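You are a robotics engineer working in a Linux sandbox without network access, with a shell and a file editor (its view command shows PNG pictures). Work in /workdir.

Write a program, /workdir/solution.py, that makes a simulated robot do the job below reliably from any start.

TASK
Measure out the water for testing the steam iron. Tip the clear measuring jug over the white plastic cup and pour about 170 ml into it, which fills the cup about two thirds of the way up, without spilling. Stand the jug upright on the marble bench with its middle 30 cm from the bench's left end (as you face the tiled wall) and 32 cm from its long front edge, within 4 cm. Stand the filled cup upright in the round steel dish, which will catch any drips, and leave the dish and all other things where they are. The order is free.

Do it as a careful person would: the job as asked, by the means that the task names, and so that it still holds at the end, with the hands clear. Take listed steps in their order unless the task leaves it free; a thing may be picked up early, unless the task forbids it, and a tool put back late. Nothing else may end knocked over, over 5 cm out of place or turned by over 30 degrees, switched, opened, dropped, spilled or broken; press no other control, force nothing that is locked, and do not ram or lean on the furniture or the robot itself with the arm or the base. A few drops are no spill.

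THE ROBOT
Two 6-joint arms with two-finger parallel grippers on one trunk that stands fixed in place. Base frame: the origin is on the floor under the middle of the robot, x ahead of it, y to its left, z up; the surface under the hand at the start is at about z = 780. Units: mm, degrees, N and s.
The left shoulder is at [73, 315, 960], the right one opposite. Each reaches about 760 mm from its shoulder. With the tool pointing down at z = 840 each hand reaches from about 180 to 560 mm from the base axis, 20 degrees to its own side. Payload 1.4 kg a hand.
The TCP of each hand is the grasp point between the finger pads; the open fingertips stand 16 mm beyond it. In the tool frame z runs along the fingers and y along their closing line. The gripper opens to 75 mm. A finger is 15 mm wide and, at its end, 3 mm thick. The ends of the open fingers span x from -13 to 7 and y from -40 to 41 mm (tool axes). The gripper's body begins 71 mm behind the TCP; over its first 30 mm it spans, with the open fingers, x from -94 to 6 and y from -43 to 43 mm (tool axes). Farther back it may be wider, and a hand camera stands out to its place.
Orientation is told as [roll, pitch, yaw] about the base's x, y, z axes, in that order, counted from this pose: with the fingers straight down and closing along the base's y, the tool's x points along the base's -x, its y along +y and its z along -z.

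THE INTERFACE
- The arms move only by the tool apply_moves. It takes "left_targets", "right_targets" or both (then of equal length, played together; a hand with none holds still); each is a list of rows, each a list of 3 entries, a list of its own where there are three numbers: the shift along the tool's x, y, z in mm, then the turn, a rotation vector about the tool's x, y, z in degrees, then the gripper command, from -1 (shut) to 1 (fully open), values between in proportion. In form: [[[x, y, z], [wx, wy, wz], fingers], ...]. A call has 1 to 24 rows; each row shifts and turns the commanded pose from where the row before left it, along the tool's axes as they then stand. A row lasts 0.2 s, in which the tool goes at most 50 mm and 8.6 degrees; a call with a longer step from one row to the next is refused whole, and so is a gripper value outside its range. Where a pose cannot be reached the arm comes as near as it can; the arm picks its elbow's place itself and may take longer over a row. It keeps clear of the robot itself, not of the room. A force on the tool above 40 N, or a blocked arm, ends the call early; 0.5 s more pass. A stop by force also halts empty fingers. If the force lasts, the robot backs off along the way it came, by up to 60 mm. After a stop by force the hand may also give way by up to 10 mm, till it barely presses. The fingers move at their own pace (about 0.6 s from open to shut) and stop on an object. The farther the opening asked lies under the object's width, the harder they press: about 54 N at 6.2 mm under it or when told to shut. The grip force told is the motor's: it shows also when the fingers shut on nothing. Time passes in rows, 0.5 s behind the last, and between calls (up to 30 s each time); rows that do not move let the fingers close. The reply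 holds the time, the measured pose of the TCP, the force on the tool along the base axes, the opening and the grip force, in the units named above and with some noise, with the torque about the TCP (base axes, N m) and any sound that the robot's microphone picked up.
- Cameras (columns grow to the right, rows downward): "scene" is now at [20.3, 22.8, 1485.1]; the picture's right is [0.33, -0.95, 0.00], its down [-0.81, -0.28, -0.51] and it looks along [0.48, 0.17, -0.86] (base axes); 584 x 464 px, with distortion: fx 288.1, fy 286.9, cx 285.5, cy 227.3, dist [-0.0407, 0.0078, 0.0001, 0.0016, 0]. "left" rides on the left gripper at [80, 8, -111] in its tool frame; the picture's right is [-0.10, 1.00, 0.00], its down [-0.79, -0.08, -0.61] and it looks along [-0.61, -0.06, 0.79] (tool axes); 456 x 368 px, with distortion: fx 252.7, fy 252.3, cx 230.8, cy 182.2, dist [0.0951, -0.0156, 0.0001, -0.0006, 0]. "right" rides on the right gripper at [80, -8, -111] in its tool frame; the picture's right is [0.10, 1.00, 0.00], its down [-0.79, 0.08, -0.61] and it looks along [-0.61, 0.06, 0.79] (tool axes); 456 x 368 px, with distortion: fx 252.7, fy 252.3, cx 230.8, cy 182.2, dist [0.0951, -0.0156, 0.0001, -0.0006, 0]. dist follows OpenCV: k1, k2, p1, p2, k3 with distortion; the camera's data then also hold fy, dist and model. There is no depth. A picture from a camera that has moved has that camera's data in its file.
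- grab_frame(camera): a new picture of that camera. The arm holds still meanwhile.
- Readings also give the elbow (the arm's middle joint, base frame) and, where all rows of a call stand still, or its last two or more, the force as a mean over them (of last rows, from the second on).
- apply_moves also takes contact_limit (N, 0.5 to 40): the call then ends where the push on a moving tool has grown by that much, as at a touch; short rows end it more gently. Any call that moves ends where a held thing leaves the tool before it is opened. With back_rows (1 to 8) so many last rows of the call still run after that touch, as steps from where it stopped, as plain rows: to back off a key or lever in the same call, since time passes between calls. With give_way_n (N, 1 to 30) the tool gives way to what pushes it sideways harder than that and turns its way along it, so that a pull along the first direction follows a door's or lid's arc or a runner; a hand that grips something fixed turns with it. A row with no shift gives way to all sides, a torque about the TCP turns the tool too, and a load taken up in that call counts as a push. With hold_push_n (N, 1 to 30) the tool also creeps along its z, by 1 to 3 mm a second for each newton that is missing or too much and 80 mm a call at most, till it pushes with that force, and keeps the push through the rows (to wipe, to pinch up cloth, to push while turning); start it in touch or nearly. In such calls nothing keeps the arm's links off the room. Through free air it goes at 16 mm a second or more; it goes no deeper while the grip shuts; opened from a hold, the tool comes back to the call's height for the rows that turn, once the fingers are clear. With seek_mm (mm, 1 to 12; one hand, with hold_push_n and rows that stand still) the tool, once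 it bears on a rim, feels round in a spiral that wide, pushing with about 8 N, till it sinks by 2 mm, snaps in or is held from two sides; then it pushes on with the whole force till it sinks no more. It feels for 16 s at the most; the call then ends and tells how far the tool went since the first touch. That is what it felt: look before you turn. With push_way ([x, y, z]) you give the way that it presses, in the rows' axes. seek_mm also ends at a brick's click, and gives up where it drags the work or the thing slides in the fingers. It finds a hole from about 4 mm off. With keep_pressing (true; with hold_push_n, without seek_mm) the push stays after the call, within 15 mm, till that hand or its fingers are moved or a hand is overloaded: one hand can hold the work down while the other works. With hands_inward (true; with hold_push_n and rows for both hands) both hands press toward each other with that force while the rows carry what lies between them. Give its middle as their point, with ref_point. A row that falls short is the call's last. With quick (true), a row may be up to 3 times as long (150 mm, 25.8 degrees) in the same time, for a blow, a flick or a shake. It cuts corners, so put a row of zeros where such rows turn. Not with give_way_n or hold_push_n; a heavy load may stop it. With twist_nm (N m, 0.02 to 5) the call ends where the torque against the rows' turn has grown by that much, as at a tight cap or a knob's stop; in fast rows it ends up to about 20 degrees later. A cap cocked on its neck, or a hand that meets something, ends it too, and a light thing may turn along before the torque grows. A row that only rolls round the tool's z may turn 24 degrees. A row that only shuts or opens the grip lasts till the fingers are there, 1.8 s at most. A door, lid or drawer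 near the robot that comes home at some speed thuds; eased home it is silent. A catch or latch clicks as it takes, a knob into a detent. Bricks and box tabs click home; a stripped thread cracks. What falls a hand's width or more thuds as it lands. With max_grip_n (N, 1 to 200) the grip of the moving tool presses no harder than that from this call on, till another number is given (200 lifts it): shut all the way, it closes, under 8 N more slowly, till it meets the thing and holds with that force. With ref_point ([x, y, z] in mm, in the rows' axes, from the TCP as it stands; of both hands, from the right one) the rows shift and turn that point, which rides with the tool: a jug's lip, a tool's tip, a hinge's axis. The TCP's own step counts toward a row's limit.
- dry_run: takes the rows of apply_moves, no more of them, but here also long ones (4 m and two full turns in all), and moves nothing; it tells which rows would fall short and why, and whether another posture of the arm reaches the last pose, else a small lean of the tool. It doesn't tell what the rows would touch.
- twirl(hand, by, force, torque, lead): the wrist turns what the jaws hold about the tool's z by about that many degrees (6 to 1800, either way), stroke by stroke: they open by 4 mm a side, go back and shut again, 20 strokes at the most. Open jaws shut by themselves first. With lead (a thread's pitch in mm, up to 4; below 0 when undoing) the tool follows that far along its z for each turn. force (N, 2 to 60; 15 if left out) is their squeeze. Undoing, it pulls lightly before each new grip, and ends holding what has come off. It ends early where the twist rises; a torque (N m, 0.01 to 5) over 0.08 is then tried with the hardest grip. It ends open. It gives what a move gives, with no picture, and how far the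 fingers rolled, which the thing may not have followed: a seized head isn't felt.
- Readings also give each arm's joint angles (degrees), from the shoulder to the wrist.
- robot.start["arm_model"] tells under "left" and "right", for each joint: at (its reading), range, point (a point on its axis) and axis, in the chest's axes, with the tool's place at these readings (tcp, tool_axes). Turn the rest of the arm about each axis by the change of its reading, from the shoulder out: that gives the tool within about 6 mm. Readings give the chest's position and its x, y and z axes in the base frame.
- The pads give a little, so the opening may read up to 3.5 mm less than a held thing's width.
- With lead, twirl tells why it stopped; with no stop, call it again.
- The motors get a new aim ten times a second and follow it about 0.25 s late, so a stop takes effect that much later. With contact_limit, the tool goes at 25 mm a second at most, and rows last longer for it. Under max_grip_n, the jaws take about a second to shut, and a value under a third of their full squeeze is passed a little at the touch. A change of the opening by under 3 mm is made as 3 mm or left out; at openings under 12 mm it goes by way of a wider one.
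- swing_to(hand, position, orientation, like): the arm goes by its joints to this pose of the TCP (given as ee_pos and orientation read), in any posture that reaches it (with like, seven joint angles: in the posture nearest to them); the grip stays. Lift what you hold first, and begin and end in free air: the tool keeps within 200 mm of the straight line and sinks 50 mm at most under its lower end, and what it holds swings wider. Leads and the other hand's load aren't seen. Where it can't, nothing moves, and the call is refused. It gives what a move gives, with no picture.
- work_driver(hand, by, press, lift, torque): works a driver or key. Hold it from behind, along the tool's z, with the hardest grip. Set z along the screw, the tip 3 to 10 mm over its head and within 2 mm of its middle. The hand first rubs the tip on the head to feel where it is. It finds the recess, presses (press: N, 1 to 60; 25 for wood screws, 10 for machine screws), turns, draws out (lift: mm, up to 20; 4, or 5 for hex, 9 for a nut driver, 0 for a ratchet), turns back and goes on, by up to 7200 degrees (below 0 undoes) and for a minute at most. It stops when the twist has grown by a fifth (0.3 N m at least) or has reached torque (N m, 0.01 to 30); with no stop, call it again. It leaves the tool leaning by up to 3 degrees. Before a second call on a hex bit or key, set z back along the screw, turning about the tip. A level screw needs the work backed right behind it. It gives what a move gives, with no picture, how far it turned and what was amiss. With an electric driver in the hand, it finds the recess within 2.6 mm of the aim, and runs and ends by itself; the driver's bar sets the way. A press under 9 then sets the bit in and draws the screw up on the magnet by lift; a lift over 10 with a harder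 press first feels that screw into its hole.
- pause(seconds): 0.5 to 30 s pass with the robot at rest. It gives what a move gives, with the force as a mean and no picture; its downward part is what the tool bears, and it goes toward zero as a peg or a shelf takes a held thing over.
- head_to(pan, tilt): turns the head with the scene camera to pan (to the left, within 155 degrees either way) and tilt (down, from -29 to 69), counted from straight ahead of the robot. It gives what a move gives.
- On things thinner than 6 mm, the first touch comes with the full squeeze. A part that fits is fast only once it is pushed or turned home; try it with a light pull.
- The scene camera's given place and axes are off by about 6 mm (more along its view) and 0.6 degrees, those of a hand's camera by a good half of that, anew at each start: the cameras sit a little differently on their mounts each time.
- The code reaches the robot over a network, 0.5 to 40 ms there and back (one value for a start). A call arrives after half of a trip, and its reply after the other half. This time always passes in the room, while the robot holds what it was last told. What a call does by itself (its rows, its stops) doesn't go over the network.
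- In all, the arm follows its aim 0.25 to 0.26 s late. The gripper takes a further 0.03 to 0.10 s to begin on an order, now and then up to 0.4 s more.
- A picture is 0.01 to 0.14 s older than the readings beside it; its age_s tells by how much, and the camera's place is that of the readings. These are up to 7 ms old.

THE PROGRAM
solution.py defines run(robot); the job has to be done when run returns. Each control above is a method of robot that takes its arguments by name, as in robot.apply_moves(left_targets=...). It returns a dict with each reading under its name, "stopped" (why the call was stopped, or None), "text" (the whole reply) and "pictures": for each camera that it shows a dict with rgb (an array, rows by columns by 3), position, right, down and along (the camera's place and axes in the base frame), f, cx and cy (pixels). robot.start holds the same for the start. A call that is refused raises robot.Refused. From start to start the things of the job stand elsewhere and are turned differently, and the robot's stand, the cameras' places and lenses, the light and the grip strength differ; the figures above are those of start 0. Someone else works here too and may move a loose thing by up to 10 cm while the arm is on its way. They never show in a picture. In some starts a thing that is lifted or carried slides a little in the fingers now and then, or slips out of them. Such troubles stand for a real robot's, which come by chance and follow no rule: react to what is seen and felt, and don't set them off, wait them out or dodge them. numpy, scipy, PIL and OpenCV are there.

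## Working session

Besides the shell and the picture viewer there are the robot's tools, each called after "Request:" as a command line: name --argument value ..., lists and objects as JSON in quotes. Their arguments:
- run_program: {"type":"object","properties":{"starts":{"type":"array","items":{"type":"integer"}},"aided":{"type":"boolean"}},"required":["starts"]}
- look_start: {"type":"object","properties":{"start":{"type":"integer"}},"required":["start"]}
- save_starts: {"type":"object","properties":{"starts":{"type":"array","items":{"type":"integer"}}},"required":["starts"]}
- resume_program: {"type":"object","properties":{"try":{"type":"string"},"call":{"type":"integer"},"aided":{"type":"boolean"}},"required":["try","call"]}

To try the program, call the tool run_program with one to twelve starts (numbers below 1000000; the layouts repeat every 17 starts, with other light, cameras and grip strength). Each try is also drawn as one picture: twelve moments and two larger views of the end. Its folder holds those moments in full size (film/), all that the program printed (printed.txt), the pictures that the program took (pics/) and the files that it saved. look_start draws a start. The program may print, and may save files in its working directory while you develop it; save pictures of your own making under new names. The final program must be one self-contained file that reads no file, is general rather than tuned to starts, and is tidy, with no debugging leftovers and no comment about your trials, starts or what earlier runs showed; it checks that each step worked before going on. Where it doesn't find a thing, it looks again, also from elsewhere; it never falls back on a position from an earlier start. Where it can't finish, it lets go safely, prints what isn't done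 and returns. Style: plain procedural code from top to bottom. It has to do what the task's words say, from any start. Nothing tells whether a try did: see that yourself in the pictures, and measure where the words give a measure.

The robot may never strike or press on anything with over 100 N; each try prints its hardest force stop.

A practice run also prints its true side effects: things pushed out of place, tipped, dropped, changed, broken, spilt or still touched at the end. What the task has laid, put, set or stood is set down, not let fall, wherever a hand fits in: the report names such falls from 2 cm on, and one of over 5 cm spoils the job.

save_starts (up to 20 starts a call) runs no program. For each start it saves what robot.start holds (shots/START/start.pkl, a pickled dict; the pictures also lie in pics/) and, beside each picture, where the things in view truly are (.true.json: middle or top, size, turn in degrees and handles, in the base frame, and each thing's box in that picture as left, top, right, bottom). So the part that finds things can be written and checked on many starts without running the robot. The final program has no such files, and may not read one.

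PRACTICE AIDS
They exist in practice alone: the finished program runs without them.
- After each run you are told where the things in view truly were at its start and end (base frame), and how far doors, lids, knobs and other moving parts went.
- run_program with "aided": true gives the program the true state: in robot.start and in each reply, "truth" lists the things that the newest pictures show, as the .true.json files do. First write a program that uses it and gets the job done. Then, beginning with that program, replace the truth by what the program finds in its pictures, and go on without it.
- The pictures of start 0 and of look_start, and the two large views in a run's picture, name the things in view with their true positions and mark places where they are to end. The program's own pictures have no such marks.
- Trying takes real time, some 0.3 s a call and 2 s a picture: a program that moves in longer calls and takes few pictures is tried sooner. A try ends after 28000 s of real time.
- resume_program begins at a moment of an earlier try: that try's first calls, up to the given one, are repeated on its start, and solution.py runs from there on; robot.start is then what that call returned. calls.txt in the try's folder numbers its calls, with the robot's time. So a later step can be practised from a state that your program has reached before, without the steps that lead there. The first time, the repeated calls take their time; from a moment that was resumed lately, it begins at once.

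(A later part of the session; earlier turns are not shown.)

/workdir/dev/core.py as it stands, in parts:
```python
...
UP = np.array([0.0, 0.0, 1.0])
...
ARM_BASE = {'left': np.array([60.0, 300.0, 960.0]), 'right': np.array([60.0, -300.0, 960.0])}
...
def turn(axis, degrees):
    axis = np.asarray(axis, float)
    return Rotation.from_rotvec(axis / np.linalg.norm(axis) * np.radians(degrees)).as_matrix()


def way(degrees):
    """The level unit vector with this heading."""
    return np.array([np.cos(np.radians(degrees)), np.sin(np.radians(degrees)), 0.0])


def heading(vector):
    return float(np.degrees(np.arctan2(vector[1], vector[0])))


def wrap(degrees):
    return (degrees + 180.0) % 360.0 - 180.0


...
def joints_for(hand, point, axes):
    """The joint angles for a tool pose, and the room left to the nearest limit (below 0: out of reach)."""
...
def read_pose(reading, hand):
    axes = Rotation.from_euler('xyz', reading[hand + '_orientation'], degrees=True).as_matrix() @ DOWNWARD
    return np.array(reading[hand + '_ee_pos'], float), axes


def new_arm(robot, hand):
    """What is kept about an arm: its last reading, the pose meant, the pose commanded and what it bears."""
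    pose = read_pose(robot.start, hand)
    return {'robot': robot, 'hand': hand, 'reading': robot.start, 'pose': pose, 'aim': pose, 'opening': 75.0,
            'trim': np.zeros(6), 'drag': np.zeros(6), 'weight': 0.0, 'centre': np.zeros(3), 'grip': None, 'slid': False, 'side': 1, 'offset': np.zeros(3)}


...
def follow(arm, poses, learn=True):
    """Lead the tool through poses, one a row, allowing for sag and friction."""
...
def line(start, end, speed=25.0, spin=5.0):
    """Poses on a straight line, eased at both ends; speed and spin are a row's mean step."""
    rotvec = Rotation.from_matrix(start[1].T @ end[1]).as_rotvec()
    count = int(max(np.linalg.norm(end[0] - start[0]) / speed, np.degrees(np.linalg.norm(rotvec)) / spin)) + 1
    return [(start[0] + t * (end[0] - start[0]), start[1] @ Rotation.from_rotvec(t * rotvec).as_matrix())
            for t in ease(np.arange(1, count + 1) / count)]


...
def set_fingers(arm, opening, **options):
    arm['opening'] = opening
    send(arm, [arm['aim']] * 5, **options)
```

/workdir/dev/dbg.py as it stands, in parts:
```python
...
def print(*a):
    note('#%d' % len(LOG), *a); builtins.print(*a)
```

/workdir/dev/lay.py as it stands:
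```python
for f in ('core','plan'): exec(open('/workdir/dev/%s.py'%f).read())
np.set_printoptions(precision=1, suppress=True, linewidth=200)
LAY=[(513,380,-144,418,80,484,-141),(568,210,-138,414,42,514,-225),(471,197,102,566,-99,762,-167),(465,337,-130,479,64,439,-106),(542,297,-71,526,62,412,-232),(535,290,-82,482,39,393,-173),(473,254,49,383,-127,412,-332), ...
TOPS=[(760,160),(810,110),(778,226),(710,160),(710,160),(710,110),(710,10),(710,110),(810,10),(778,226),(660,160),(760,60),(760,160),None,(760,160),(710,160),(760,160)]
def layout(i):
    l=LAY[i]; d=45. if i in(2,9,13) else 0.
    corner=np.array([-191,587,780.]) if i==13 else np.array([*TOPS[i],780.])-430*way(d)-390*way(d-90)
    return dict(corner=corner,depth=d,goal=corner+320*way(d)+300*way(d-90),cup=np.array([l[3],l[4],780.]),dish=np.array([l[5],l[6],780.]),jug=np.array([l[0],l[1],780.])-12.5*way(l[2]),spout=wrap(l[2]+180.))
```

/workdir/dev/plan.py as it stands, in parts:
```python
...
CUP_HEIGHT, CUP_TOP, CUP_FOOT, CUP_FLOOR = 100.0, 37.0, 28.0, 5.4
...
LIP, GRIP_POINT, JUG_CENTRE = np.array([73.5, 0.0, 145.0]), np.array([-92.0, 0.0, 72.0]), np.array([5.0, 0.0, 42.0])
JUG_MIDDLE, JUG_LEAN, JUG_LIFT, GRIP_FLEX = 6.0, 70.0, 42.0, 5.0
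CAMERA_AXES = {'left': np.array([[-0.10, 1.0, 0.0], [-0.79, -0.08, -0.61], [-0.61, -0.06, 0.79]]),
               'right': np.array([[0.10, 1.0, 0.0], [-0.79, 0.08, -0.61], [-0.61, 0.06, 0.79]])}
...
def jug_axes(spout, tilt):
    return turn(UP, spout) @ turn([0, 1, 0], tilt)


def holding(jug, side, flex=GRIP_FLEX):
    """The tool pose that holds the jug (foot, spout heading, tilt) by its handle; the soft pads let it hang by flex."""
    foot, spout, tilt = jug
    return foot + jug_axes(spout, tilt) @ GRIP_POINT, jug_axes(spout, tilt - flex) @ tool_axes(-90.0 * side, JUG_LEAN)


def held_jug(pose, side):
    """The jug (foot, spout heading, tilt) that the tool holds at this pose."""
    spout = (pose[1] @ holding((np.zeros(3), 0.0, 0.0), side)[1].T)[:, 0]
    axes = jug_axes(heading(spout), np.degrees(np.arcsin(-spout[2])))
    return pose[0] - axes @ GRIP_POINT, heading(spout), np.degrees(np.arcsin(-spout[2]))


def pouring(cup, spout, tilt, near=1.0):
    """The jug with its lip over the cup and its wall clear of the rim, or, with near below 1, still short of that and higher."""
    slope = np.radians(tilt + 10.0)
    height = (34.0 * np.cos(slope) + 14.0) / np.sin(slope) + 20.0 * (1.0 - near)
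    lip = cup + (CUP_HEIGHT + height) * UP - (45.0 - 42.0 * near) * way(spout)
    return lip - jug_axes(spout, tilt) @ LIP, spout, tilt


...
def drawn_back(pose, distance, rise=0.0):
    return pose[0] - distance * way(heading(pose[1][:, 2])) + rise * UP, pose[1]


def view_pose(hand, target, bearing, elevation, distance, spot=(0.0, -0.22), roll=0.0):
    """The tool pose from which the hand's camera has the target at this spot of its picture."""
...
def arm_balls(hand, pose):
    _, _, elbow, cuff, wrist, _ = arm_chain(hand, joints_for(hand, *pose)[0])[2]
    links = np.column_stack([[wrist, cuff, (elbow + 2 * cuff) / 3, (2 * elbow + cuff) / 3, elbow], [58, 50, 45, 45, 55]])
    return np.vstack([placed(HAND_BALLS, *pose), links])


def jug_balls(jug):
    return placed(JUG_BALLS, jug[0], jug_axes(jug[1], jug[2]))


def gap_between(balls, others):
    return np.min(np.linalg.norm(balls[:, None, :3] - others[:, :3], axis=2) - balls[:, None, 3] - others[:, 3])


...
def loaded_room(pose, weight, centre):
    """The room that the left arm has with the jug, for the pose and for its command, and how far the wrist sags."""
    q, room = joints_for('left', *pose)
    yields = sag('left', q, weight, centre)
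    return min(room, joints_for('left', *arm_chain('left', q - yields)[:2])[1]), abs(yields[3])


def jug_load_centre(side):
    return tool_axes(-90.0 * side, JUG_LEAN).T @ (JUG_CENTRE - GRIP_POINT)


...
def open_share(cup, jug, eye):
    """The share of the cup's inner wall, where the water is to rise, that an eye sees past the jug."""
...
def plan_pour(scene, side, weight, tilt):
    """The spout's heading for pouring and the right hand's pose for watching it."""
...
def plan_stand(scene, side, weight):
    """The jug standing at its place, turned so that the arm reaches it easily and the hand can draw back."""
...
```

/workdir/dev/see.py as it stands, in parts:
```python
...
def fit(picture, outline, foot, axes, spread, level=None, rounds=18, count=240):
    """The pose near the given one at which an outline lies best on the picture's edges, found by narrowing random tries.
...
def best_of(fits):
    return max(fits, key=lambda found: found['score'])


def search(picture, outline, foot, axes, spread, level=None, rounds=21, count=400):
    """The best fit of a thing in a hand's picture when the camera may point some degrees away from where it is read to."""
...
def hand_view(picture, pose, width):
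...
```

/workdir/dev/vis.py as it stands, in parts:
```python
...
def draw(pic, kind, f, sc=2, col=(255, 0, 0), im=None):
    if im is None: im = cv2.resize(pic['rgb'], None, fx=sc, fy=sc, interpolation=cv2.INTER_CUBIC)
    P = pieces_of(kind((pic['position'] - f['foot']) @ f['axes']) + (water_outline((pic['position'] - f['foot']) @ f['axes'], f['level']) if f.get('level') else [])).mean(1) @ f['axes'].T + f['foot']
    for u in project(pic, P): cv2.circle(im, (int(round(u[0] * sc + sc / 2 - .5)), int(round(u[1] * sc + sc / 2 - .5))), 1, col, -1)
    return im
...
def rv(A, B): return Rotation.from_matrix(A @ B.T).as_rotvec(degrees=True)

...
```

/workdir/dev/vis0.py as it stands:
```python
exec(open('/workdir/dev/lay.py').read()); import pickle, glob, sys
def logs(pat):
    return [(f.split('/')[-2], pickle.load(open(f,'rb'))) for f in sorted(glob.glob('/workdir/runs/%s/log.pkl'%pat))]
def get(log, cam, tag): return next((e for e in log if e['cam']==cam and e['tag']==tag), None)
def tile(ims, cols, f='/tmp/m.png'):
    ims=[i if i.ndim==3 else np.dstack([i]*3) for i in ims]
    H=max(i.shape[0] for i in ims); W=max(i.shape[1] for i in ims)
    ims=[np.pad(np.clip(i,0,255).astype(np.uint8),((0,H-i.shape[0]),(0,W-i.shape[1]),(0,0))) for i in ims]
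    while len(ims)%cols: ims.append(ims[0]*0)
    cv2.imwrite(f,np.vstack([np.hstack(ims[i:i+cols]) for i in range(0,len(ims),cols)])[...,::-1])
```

View /tmp/m.png

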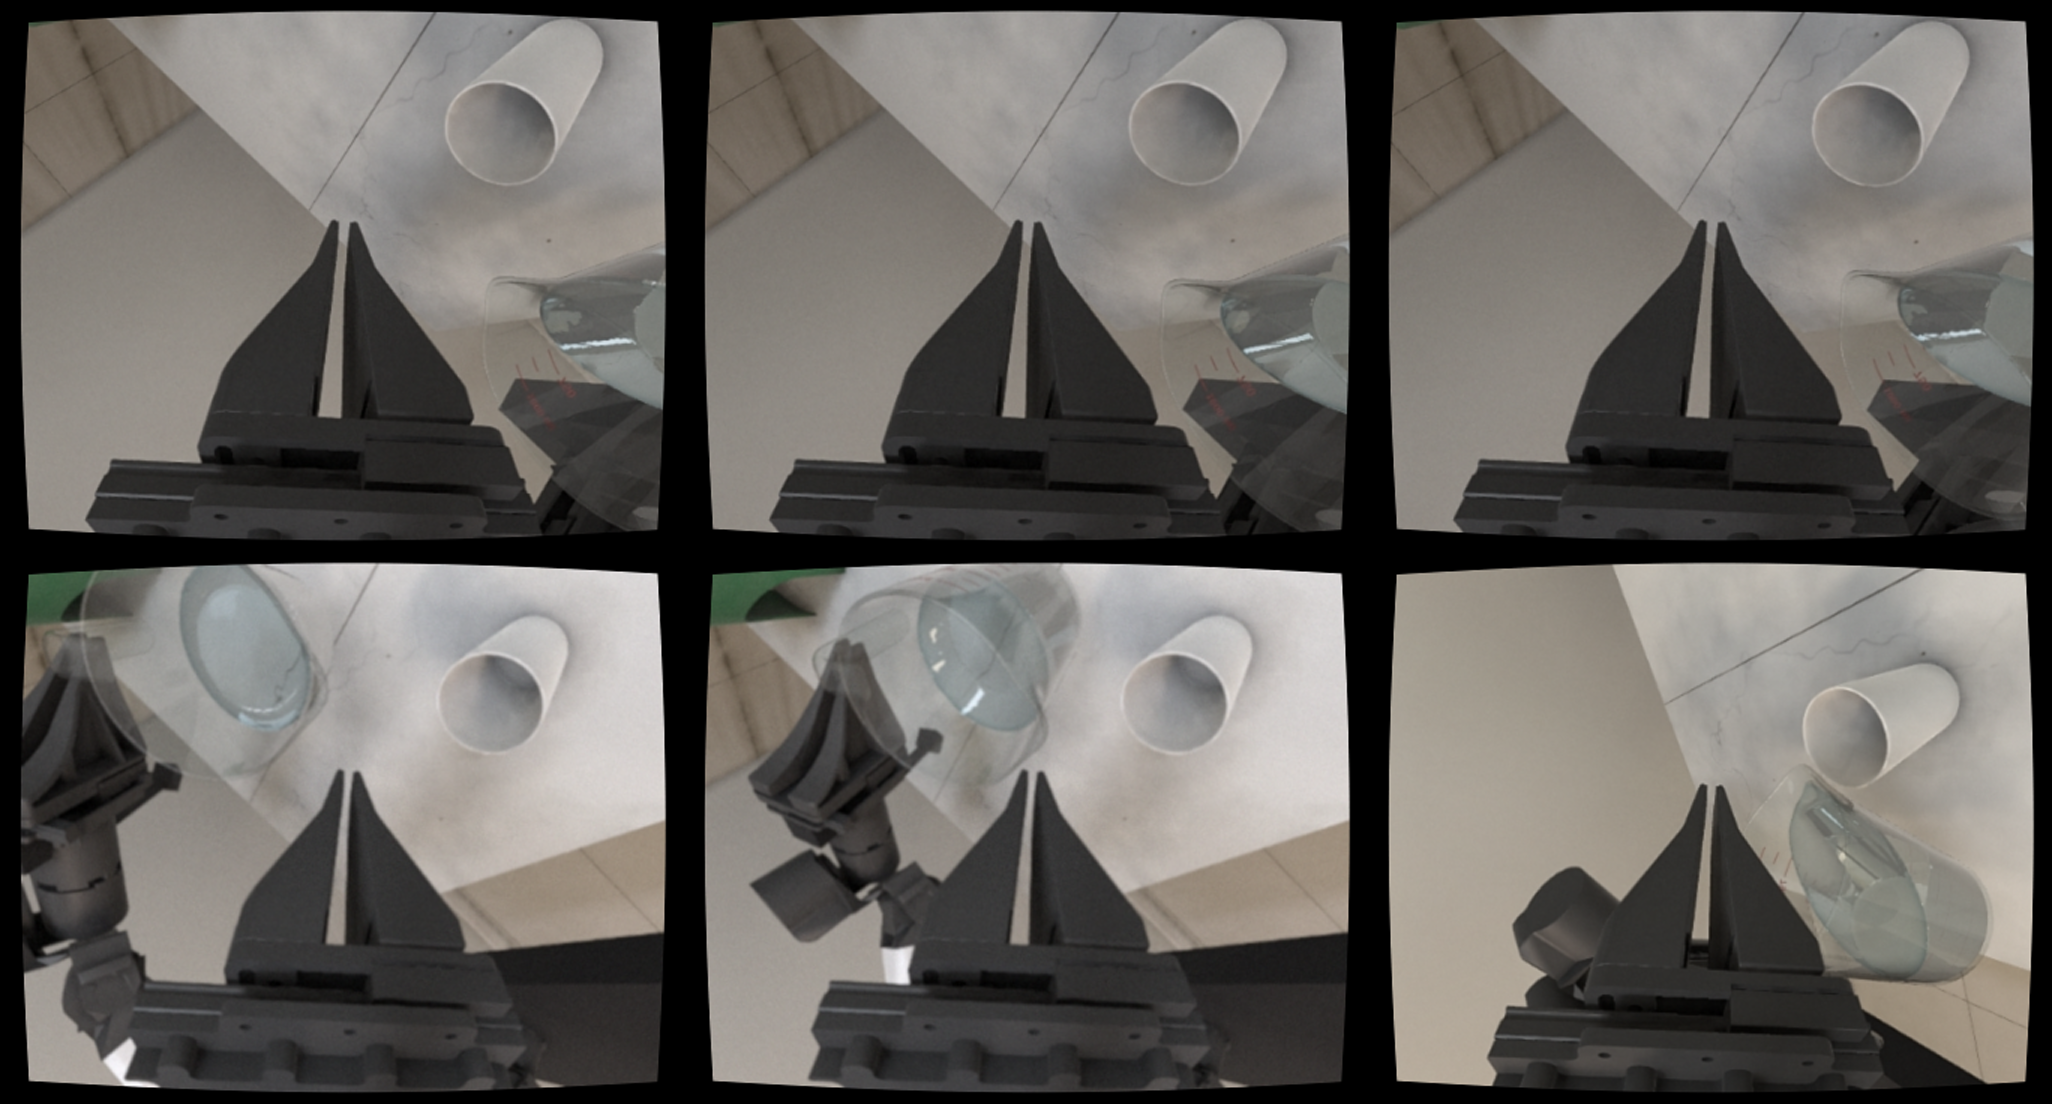

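```bash
cd /workdir/dev; cat > d1.py <<'E'
def tj(robot, tag):
    g = robot.grab_frame(camera='scene'); robot.grab_frame(camera='left')
    builtins.print(tag, [(t['centre'], t['yaw'], t['tilt'], t['handles']) for t in g['truth'] if 'jug' in t['name']])
def run(robot):
    l = new_arm(robot, 'left'); l['opening'] = 0.0
    tj(robot, 'lowered')
    for o in (14.0, 20.0, 28.0, 38.0):
        set_fingers(l, o); tj(robot, 'open %d' % o)
    for k in range(4):
        follow(l, line(l['pose'], drawn_back(l['pose'], 16.0, 2.5), 8.0)); tj(robot, 'back')
E
cat core.py plan.py see.py dbg.py d1.py > ../solution.py
```

```text
(no output)
```

Request:
resume_program --try "057_start32" --call 73 --aided true

```text
start 32: the program ran to its end; ended at 122 s after 26 calls; force stops 0; side effects: none; picture: runs/058_start32/film.png
truly, at the start (base frame, mm): measuring jug middle [428.0, 267.0, 852.0], turned 118.0 degrees; plastic cup middle [473.0, -24.0, 830.0], turned 48.0 degrees; marble bench top top [710.0, 160.0, 780.0], turned -90.0 degrees; screw dish top [430.0, -216.0, 794.0], turned -20.0 degrees; steel parts dish middle [430.0, -216.0, 801.0], turned -20.0 degrees; iron heel cover middle [842.0, -393.0, 813.0], turned -112.0 degrees
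truly, at the end (base frame, mm): measuring jug middle [592.0, 267.0, 852.0], turned 2.0 degrees; plastic cup middle [473.0, -24.0, 830.0], turned 48.0 degrees; marble bench top top [710.0, 160.0, 780.0], turned -90.0 degrees; screw dish top [430.0, -216.0, 794.0], turned -20.0 degrees; low green stool middle [1027.0, 234.0, 870.0], turned -115.0 degrees
truly, parts that move: large fibre router front antenna turns from 4 (shut) to 95 (open) degrees: 4.4 at the start, 4.4 to 4.4 on the way, 4.4 at the end; bit case lid turns from 0 (shut) to 165 (open) degrees: -0 at the start, -0 to -0 on the way, -0 at the end
lowered [([604.0, 254.0, 862.0], 45.0, 16, [[663.0, 310.0, 865.0]])]
open 14 [([596.0, 271.0, 852.0], 0.0, 0, [[677.0, 271.0, 860.0]])]
open 20 [([596.0, 271.0, 852.0], 0.0, 0, [[677.0, 271.0, 860.0]])]
open 28 [([595.0, 269.0, 852.0], 1.0, 0, [[675.0, 271.0, 860.0]])]
open 38 [([592.0, 267.0, 852.0], 2.0, 0, [[672.0, 270.0, 860.0]])]
back [([592.0, 267.0, 852.0], 2.0, 0, [[672.0, 271.0, 860.0]])]
back [([592.0, 267.0, 852.0], 2.0, 0, [[672.0, 271.0, 860.0]])]
back [([592.0, 267.0, 852.0], 2.0, 0, [[672.0, 271.0, 860.0]])]
back [([592.0, 267.0, 852.0], 2.0, 0, [[672.0, 271.0, 860.0]])]
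```

```bash
cd /workdir/dev; ls ../runs/058_start32/pics | head; python - <<'E'
import cv2, glob, numpy as np
f = sorted(glob.glob('/workdir/runs/058_start32/pics/*left.png'))
print(f[:4])
cv2.imwrite('/tmp/m.png', np.hstack([cv2.resize(cv2.imread(x), None, fx=2, fy=2, interpolation=cv2.INTER_CUBIC) for x in f[:2]]))
E
```

```text
091_scene.json
091_scene.png
092_left.json
092_left.png
094_scene.json
094_scene.png
095_left.json
095_left.png
097_scene.json
097_scene.png
['/workdir/runs/058_start32/pics/092_left.png', '/workdir/runs/058_start32/pics/095_left.png', '/workdir/runs/058_start32/pics/098_left.png', '/workdir/runs/058_start32/pics/101_left.png']
```

View /tmp/m.png

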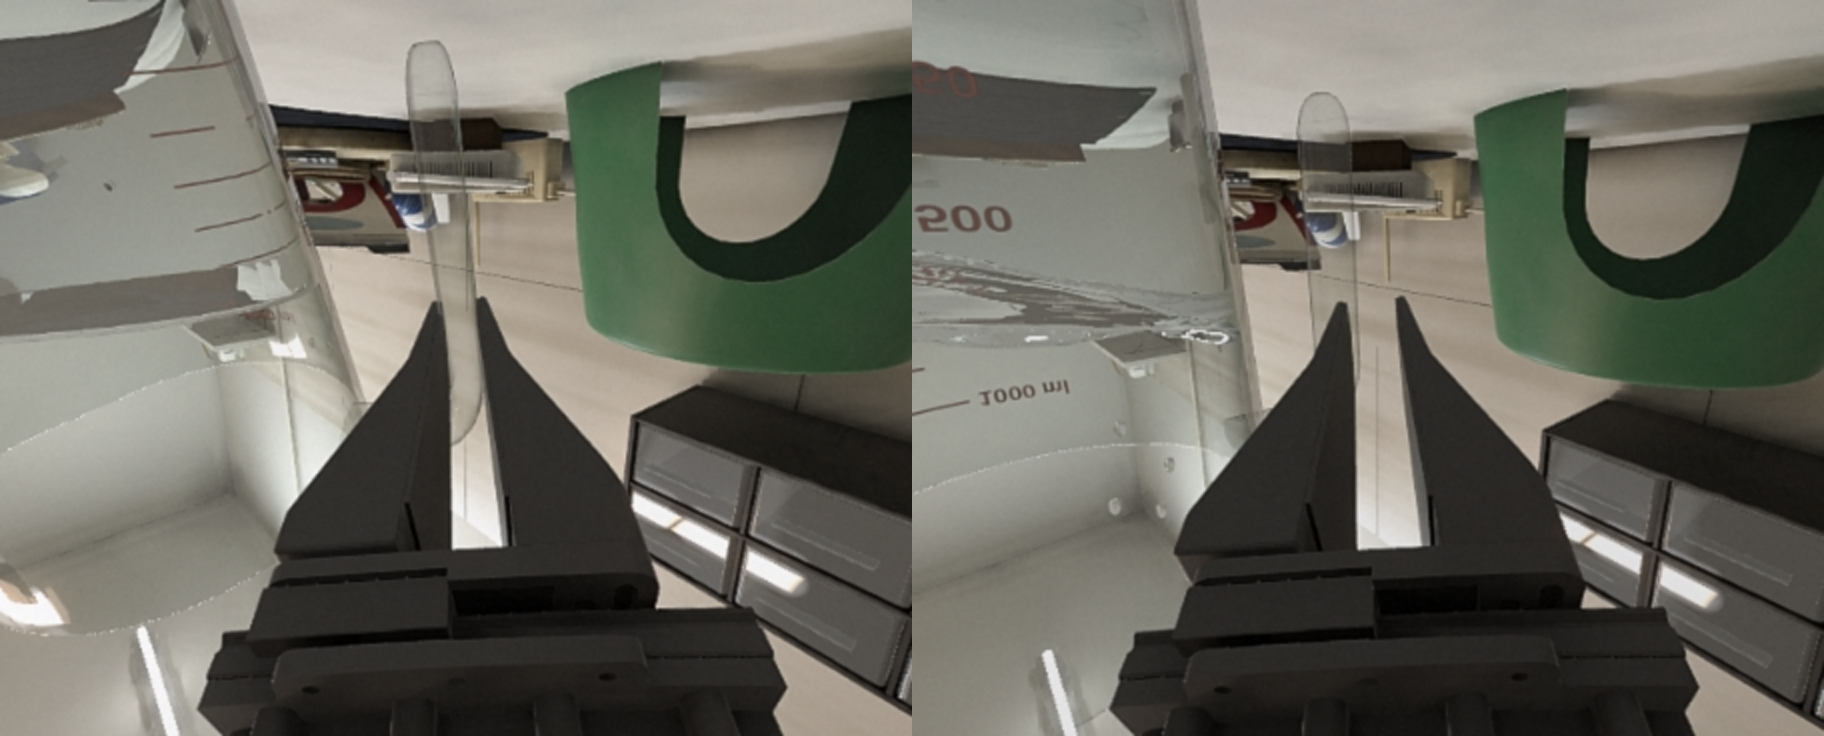

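```bash
cd /workdir/dev; cat ../runs/058_start32/pics/092_left.json | head -c 600; echo; cat > t.py <<'E'
exec(open('/workdir/dev/vis.py').read())
import json
j = json.load(open('/workdir/runs/058_start32/pics/092_left.json'))
raw = dict(j, rgb=cv2.imread('/workdir/runs/058_start32/pics/092_left.png')[..., ::-1].copy())
l = [x for x in open('/workdir/runs/057_start32/replies.txt') if 'clock: 109.4' in x][0]
import re
r = {k: eval(re.search(k + r': ([^|]*)', l)[1]) for k in ('left_ee_pos', 'left_orientation')}
pose = read_pose(r, 'left'); pic = hand_view(raw, pose, 9.7); side = -1
foot, spout, tilt = held_jug(pose, side); print(foot, spout, tilt)
axes = pose[1] @ holding((np.zeros(3), 0, 0), side)[1].T
t0 = time.time(); res = []
for slide in (5, 20, 35):
    for roll in (-18, -9, 0, 9, 18):
        ax = axes @ turn([1, 0, 0], roll)
        f = fit(pic, jug_outline, pose[0] - ax @ (GRIP_POINT + slide * UP), ax, [5, 5, 7, 3, 3, 2, 0], None, 12, 160)
        res.append(f); print(slide, roll, round(f['score'], 2), (pose[0] - f['foot']) @ f['axes'] - GRIP_POINT, rv(f['axes'], np.eye(3)@turn(UP, spout)) @ turn(UP, spout))
print(time.time() - t0)
f = best_of(res); tile([draw(pic, jug_outline, f)], 1)
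E
python t.py
```

```text
{"position": [582.1, 417.3, 846.2], "right": [0.7685, 0.6322, 0.0984], "down": [-0.2865, 0.2025, 0.9365], "along": [0.5721, -0.7479, 0.3367], "f": 252.7, "cx": 230.8, "cy": 182.2, "fy": 252.3, "dist": [0.0951, -0.0156, 0.0001, -0.0006, 0], "model": "radial", "age_s": 0.047}
[598.4 257.1 808.6] -138.6218867298855 5.088012134968193
5 -18 0.35 [ -3.4 -13.7  16.2] [-17.6   4.3   0.6]
5 -9 0.18 [-1.7 -3.7 -0.5] [-4.2  3.1 -1.2]
5 0 0.13 [-1.3  1.3  6.5] [ 3.6  1.4 -0.8]
5 9 0.16 [-1.9 -0.6  2.7] [10.2  3.4 -1.2]
5 18 0.14 [-2.9  1.   2.5] [18.1  5.3  0.2]
20 -18 0.35 [ -3.3 -11.2  19.9] [-16.3   3.9   1.3]
20 -9 0.34 [ -1.9 -12.5  30.2] [-13.    2.   -1.3]
20 0 0.17 [-1.5  1.  10.2] [ 3.1  1.5 -1.1]
20 9 0.16 [-1.5  3.3 11.6] [11.8  1.  -0.6]
20 18 0.13 [-2.6  2.1 17.1] [21.1  3.2  0.1]
35 -18 0.33 [ -4.2 -10.8  41. ] [-19.6   4.5   0.9]
35 -9 0.31 [-1.2 -9.6 40. ] [-9.3  0.5 -1.4]
35 0 0.27 [-2.7 -6.  44.7] [-5.6  1.1  0. ]
35 9 0.15 [-2.3  3.5 37.9] [ 8.8  0.4 -1.1]
35 18 0.17 [-1.6  6.9 33.3] [21.4 -1.3 -0.5]
1.18843412399292
```

View /tmp/m.png

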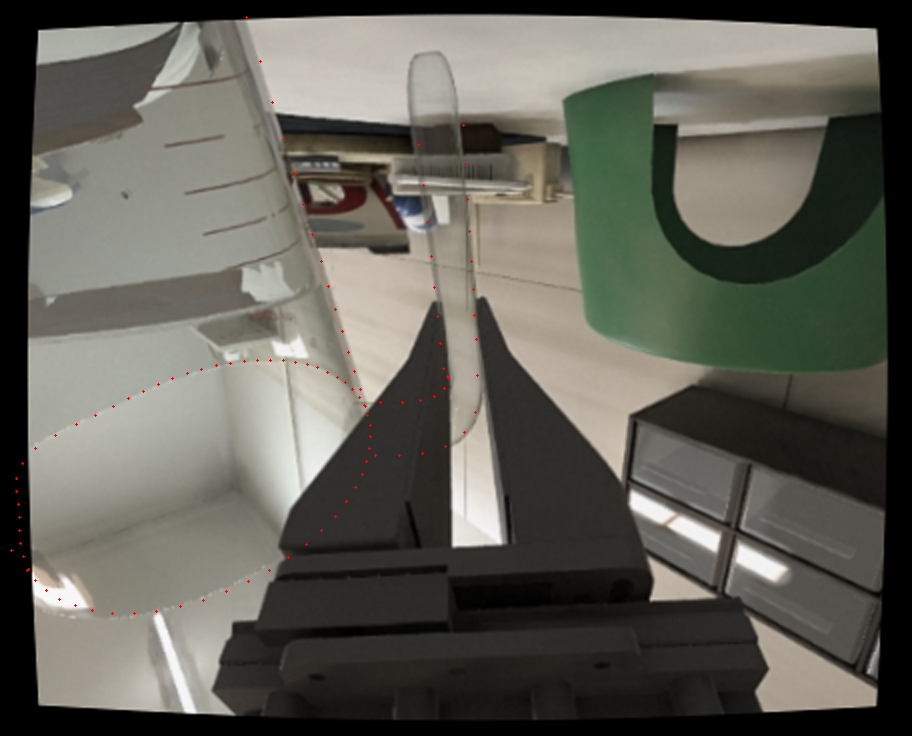

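```bash
cd /workdir/dev; cat plan3.py; cat > t.py <<'E'
exec(open('/workdir/dev/vis.py').read())
for i in (0,1,2,3,6,8,10,13):
    S = layout(i); goal = S['goal']
    for side in (1, -1):
        o = []
        for off in range(-90, 91, 15):
            spout = heading(goal - ARM_BASE['left']) + off + 90.0 * side
            pose = holding((goal + JUG_MIDDLE * way(spout), spout, 0.0), side)
            room, y = loaded_room((pose[0] + 30.0 * UP, pose[1]), 7.0, jug_load_centre(side))
            o.append('%4.0f' % min(room, joints_for('left', *drawn_back(pose, 60))[1]))
        print(i, goal[:2].round(), '%2d' % side, *o, '| now', round(wrap(plan_stand(S, side, 7.0)[1] - heading(goal - ARM_BASE['left']) - 90 * side)))
E
python t.py; python plan3.py
```

```text
exec(open('/workdir/dev/lay.py').read()); import time
for i in range(17):
    S=layout(i); t0=time.time()
    s=plan_side(S)
    a,w=plan_pour(S,s,7,48)
    print(i,s,round(a),WHY[round(a)],'%.1fs'%(time.time()-t0),flush=True)
0 [650. 250.]  1  -36   11   23   38   42   39   43   50   28    2  -30  -78 -115 | now 35
0 [650. 250.] -1 -115  -78  -30    2   28   50   43   39   42   38   23   11  -36 | now -30
1 [700. 200.]  1  -50  -14   24   40   49   47   41   24    2  -23  -55 -102 -141 | now 5
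1 [700. 200.] -1 -141 -102  -55  -23    2   24   41   47   49   40   24  -14  -50 | now -15
2 [637. 212.]  1  -37   10   22   38   41   38   42   53   32    6  -26  -75 -111 | now 35
2 [637. 212.] -1 -111  -75  -26    6   32   53   42   38   41   38   22   10  -37 | now -35
3 [600. 250.]  1  -39    5   21   37   35   33   37   48   37   25  -14  -57  -92 | now -60
3 [600. 250.] -1  -92  -57  -14   25   37   48   37   33   35   37   21    5  -39 | now -45
6 [600. 100.]  1  -37    9   22   38   40   37   41   52   35   10  -23  -72 -108 | now 30
6 [600. 100.] -1 -108  -72  -23   10   35   52   41   37   40   38   22    9  -37 | now -35
8 [700. 100.]  1  -61  -14   24   40   47   43   31   13  -14  -34  -65 -112 -152 | now 5
8 [700. 100.] -1 -152 -112  -65  -34  -14   13   31   43   47   40   24  -14  -61 | now -5
10 [550. 250.]  1  -31   -3   20   30   23   24   31   44   35   24    9  -37  -70 | now -55
10 [550. 250.] -1  -70  -37    9   24   35   44   31   24   23   30   20   -3  -31 | now -50
13 [247. 601.]  1  -42  -27    9    4   -8   -7    2   16   25   18   13   -9  -42 | now 40
13 [247. 601.] -1  -42   -9   13   18   25   16    2   -7   -8    4    9  -27  -42 | now -40
0 1 13 (42, 15, 51, 290, (0.3, -0.3), -30, 25, 58, np.float64(1.0), np.float64(1.0), np.float64(1.0), np.float64(0.375)) 2.6s
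1 1 9 (42, 15, 56, 330, (0.3, -0.3), -30, 24, 77, np.float64(1.0), np.float64(1.0), np.float64(1.0), np.float64(0.5)) 2.7s
2 -1 -128 (43, 45, 56, 290, (0.3, -0.3), -30, 11, 63, np.float64(1.0), np.float64(1.0), np.float64(1.0), np.float64(0.6875)) 0.3s
3 1 16 (39, 0, 46, 290, (0.3, -0.3), -30, 26, 52, np.float64(1.0), np.float64(1.0), np.float64(1.0), np.float64(0.375)) 1.8s
4 1 13 (38, 0, 46, 290, (0.3, -0.3), -30, 12, 52, np.float64(1.0), np.float64(1.0), np.float64(1.0), np.float64(0.375)) 4.7s
5 1 13 (40, 15, 51, 290, (0.3, -0.3), -30, 12, 58, np.float64(1.0), np.float64(1.0), np.float64(1.0), np.float64(0.375)) 2.0s
6 -1 -168 (49, 15, 56, 290, (0.3, -0.3), -30, 37, 50, np.float64(1.0), np.float64(1.0), np.float64(1.0), np.float64(1.0)) 0.5s
7 1 9 (42, 15, 51, 290, (0.3, -0.3), -30, 18, 58, np.float64(1.0), np.float64(1.0), np.float64(1.0), np.float64(0.375)) 1.7s
8 -1 -158 (49, 15, 56, 290, (0.3, -0.3), -30, 31, 50, np.float64(1.0), np.float64(1.0), np.float64(1.0), np.float64(1.0)) 0.5s
9 -1 -125 (41, 45, 46, 250, (0.3, -0.3), -30, 16, 41, np.float64(1.0), np.float64(1.0), np.float64(1.0), np.float64(0.75)) 0.3s
10 1 15 (42, 15, 51, 290, (0.3, -0.3), -30, 22, 58, np.float64(1.0), np.float64(1.0), np.float64(1.0), np.float64(0.375)) 2.3s
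11 1 1 (42, 15, 56, 330, (0.3, -0.3), -30, 22, 77, np.float64(1.0), np.float64(1.0), np.float64(1.0), np.float64(0.5)) 1.9s
12 -1 -171 (49, 15, 56, 290, (0.3, -0.3), -30, 25, 50, np.float64(1.0), np.float64(1.0), np.float64(1.0), np.float64(1.0)) 0.7s
13 -1 -159 (49, 15, 56, 290, (0.3, -0.3), -30, 16, 50, np.float64(1.0), np.float64(1.0), np.float64(1.0), np.float64(1.0)) 0.7s
14 -1 -172 (49, 15, 56, 290, (0.3, -0.3), -30, 28, 50, np.float64(1.0), np.float64(1.0), np.float64(1.0), np.float64(1.0)) 0.6s
15 -1 -158 (49, 15, 56, 290, (0.3, -0.3), -30, 34, 50, np.float64(1.0), np.float64(1.0), np.float64(1.0), np.float64(1.0)) 0.6s
16 1 12 (34, 0, 46, 290, (0.3, -0.3), -60, 8, 44, np.float64(1.0), np.float64(1.0), np.float64(1.0), np.float64(0.125)) 5.4s
```

```bash
cd /workdir/dev; cat > t.py <<'E'
exec(open('/workdir/dev/vis.py').read())
for i in (4, 0, 16):
    S = layout(i); cup = S['cup']; side = 1; tilt = 48
    spout = plan_pour(S, side, 7, 48)[0]
    jugs = [pouring(cup, spout, tilt - 17.0, 0.0), pouring(cup, spout, tilt - 8.0), pouring(cup, spout, tilt + 9.0)]
    taken = np.vstack([arm_balls('left', holding(jug, side)) for jug in jugs] + [jug_balls(jug) for jug in jugs])
    ring = np.array([way(angle) for angle in range(0, 360, 45)])
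    cup_points = np.vstack([cup + CUP_HEIGHT * UP + 45.0 * ring, cup + 34.0 * ring])
    jug_points = jugs[0][0] + np.vstack([58.0 * ring + 145.0 * UP, 52.0 * ring + 70.0 * UP]) @ jug_axes(*jugs[0][1:]).T
    out = []
    for ahead, elevation, distance in itertools.product((-15, 0, 15, 30, 45), (41, 46, 51, 56), (250, 290, 330, 370)):
        bearing = spout + side * (90.0 + ahead)
        eye = cup + CUP_HEIGHT * UP - distance * (np.cos(np.radians(elevation)) * way(bearing) - np.sin(np.radians(elevation)) * UP)
        op = open_share(cup, jugs[2], eye)
        for spot, roll in itertools.product(((-0.5, -0.3), (-0.3, -0.3), (-0.15, -0.4), (0.0, -0.45), (0.15, -0.4), (0.3, -0.3), (0.5, -0.3)), range(-90, 91, 15)):
            pose = view_pose('right', cup + CUP_HEIGHT * UP, bearing, elevation, distance, spot, roll)
            room = joints_for('right', *pose)[1]
            if room < 8.0: continue
            local = (np.vstack([cup_points, jug_points]) - eye) @ pose[1] @ CAMERA_AXES['right'].T
            x, y = local[:, 0] / local[:, 2], local[:, 1] / local[:, 2]
            free = (np.abs(x) < 0.8) & (y > -0.66) & (y < np.minimum(np.abs(x) - 0.19, 0.25))
            gap = gap_between(arm_balls('right', pose), taken)
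            if gap > 30 and free[:8].all() and op > .9: out.append((round(free[16:].mean() + .5 * free[8:16].mean(), 2), free[16:].mean(), ahead, elevation, distance, spot, roll, round(room), round(gap), round(op, 2)))
    print(i, spout)
    for o in sorted(out, reverse=True)[:12]: print('  ', *o)
E
python t.py
```

```text
4 12.945253229792783
   1.38 0.875 -15 46 370 (0.15, -0.4) -30 10 107 1.0
   1.19 0.6875 -15 46 370 (0.15, -0.4) -45 25 103 1.0
   1.19 0.6875 -15 46 330 (0.15, -0.4) -45 28 65 1.0
   1.12 0.75 -15 46 330 (0.15, -0.4) -30 16 70 1.0
   1.12 0.625 -15 46 370 (0.3, -0.3) -30 16 112 1.0
   1.06 0.75 -15 46 330 (0.0, -0.45) -30 9 64 1.0
   1.06 0.5625 -15 46 370 (0.3, -0.3) -45 32 107 1.0
   1.0 0.5625 0 51 370 (0.5, -0.3) -60 10 125 1.0
   1.0 0.5 0 51 370 (0.5, -0.3) -45 16 120 1.0
   1.0 0.5 0 51 370 (0.3, -0.3) -45 9 120 1.0
   1.0 0.5 0 46 370 (0.3, -0.3) -45 15 123 1.0
   1.0 0.5 -15 46 370 (0.15, -0.4) -60 11 98 1.0
0 13.428229448222709
   1.38 1.0 -15 46 370 (0.15, -0.4) -15 18 112 1.0
   1.38 0.875 -15 46 370 (0.15, -0.4) -30 29 107 1.0
   1.25 1.0 -15 46 330 (0.0, -0.45) -15 16 68 1.0
   1.25 0.875 -15 46 330 (0.15, -0.4) -15 25 75 1.0
   1.25 0.75 0 51 370 (0.3, -0.3) -30 23 115 1.0
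   1.25 0.75 0 51 370 (0.15, -0.4) -30 11 116 1.0
   1.25 0.75 0 46 370 (0.15, -0.4) -30 17 120 1.0
   1.19 0.875 0 46 330 (0.15, -0.4) -15 13 88 1.0
   1.19 0.75 0 51 330 (0.15, -0.4) -30 21 79 1.0
   1.19 0.6875 0 46 370 (0.3, -0.3) -15 13 133 1.0
   1.19 0.6875 0 46 370 (0.3, -0.3) -30 31 128 1.0
   1.19 0.6875 -15 46 370 (0.15, -0.4) -45 34 103 1.0
16 12.146720620071022
   1.19 0.6875 -15 46 370 (0.15, -0.4) -45 9 103 1.0
   1.19 0.6875 -15 46 330 (0.15, -0.4) -45 13 65 1.0
   1.06 0.5625 -15 46 370 (0.3, -0.3) -45 16 107 1.0
   1.0 0.5625 0 51 370 (0.5, -0.3) -60 10 125 1.0
   1.0 0.5 -15 46 370 (0.15, -0.4) -60 12 98 1.0
   1.0 0.5 -15 46 330 (0.3, -0.3) -45 20 71 1.0
   0.94 0.5625 0 46 370 (0.5, -0.3) -60 12 129 1.0
   0.94 0.4375 -15 46 370 (0.3, -0.3) -60 20 102 1.0
   0.88 0.5 -15 46 370 (0.5, -0.3) -60 27 108 1.0
   0.88 0.4375 -15 46 370 (0.5, -0.3) -45 23 115 1.0
   0.88 0.375 -15 46 330 (0.3, -0.3) -60 22 66 1.0
   0.81 0.5 -15 46 370 (0.5, -0.3) -75 15 104 1.0
```

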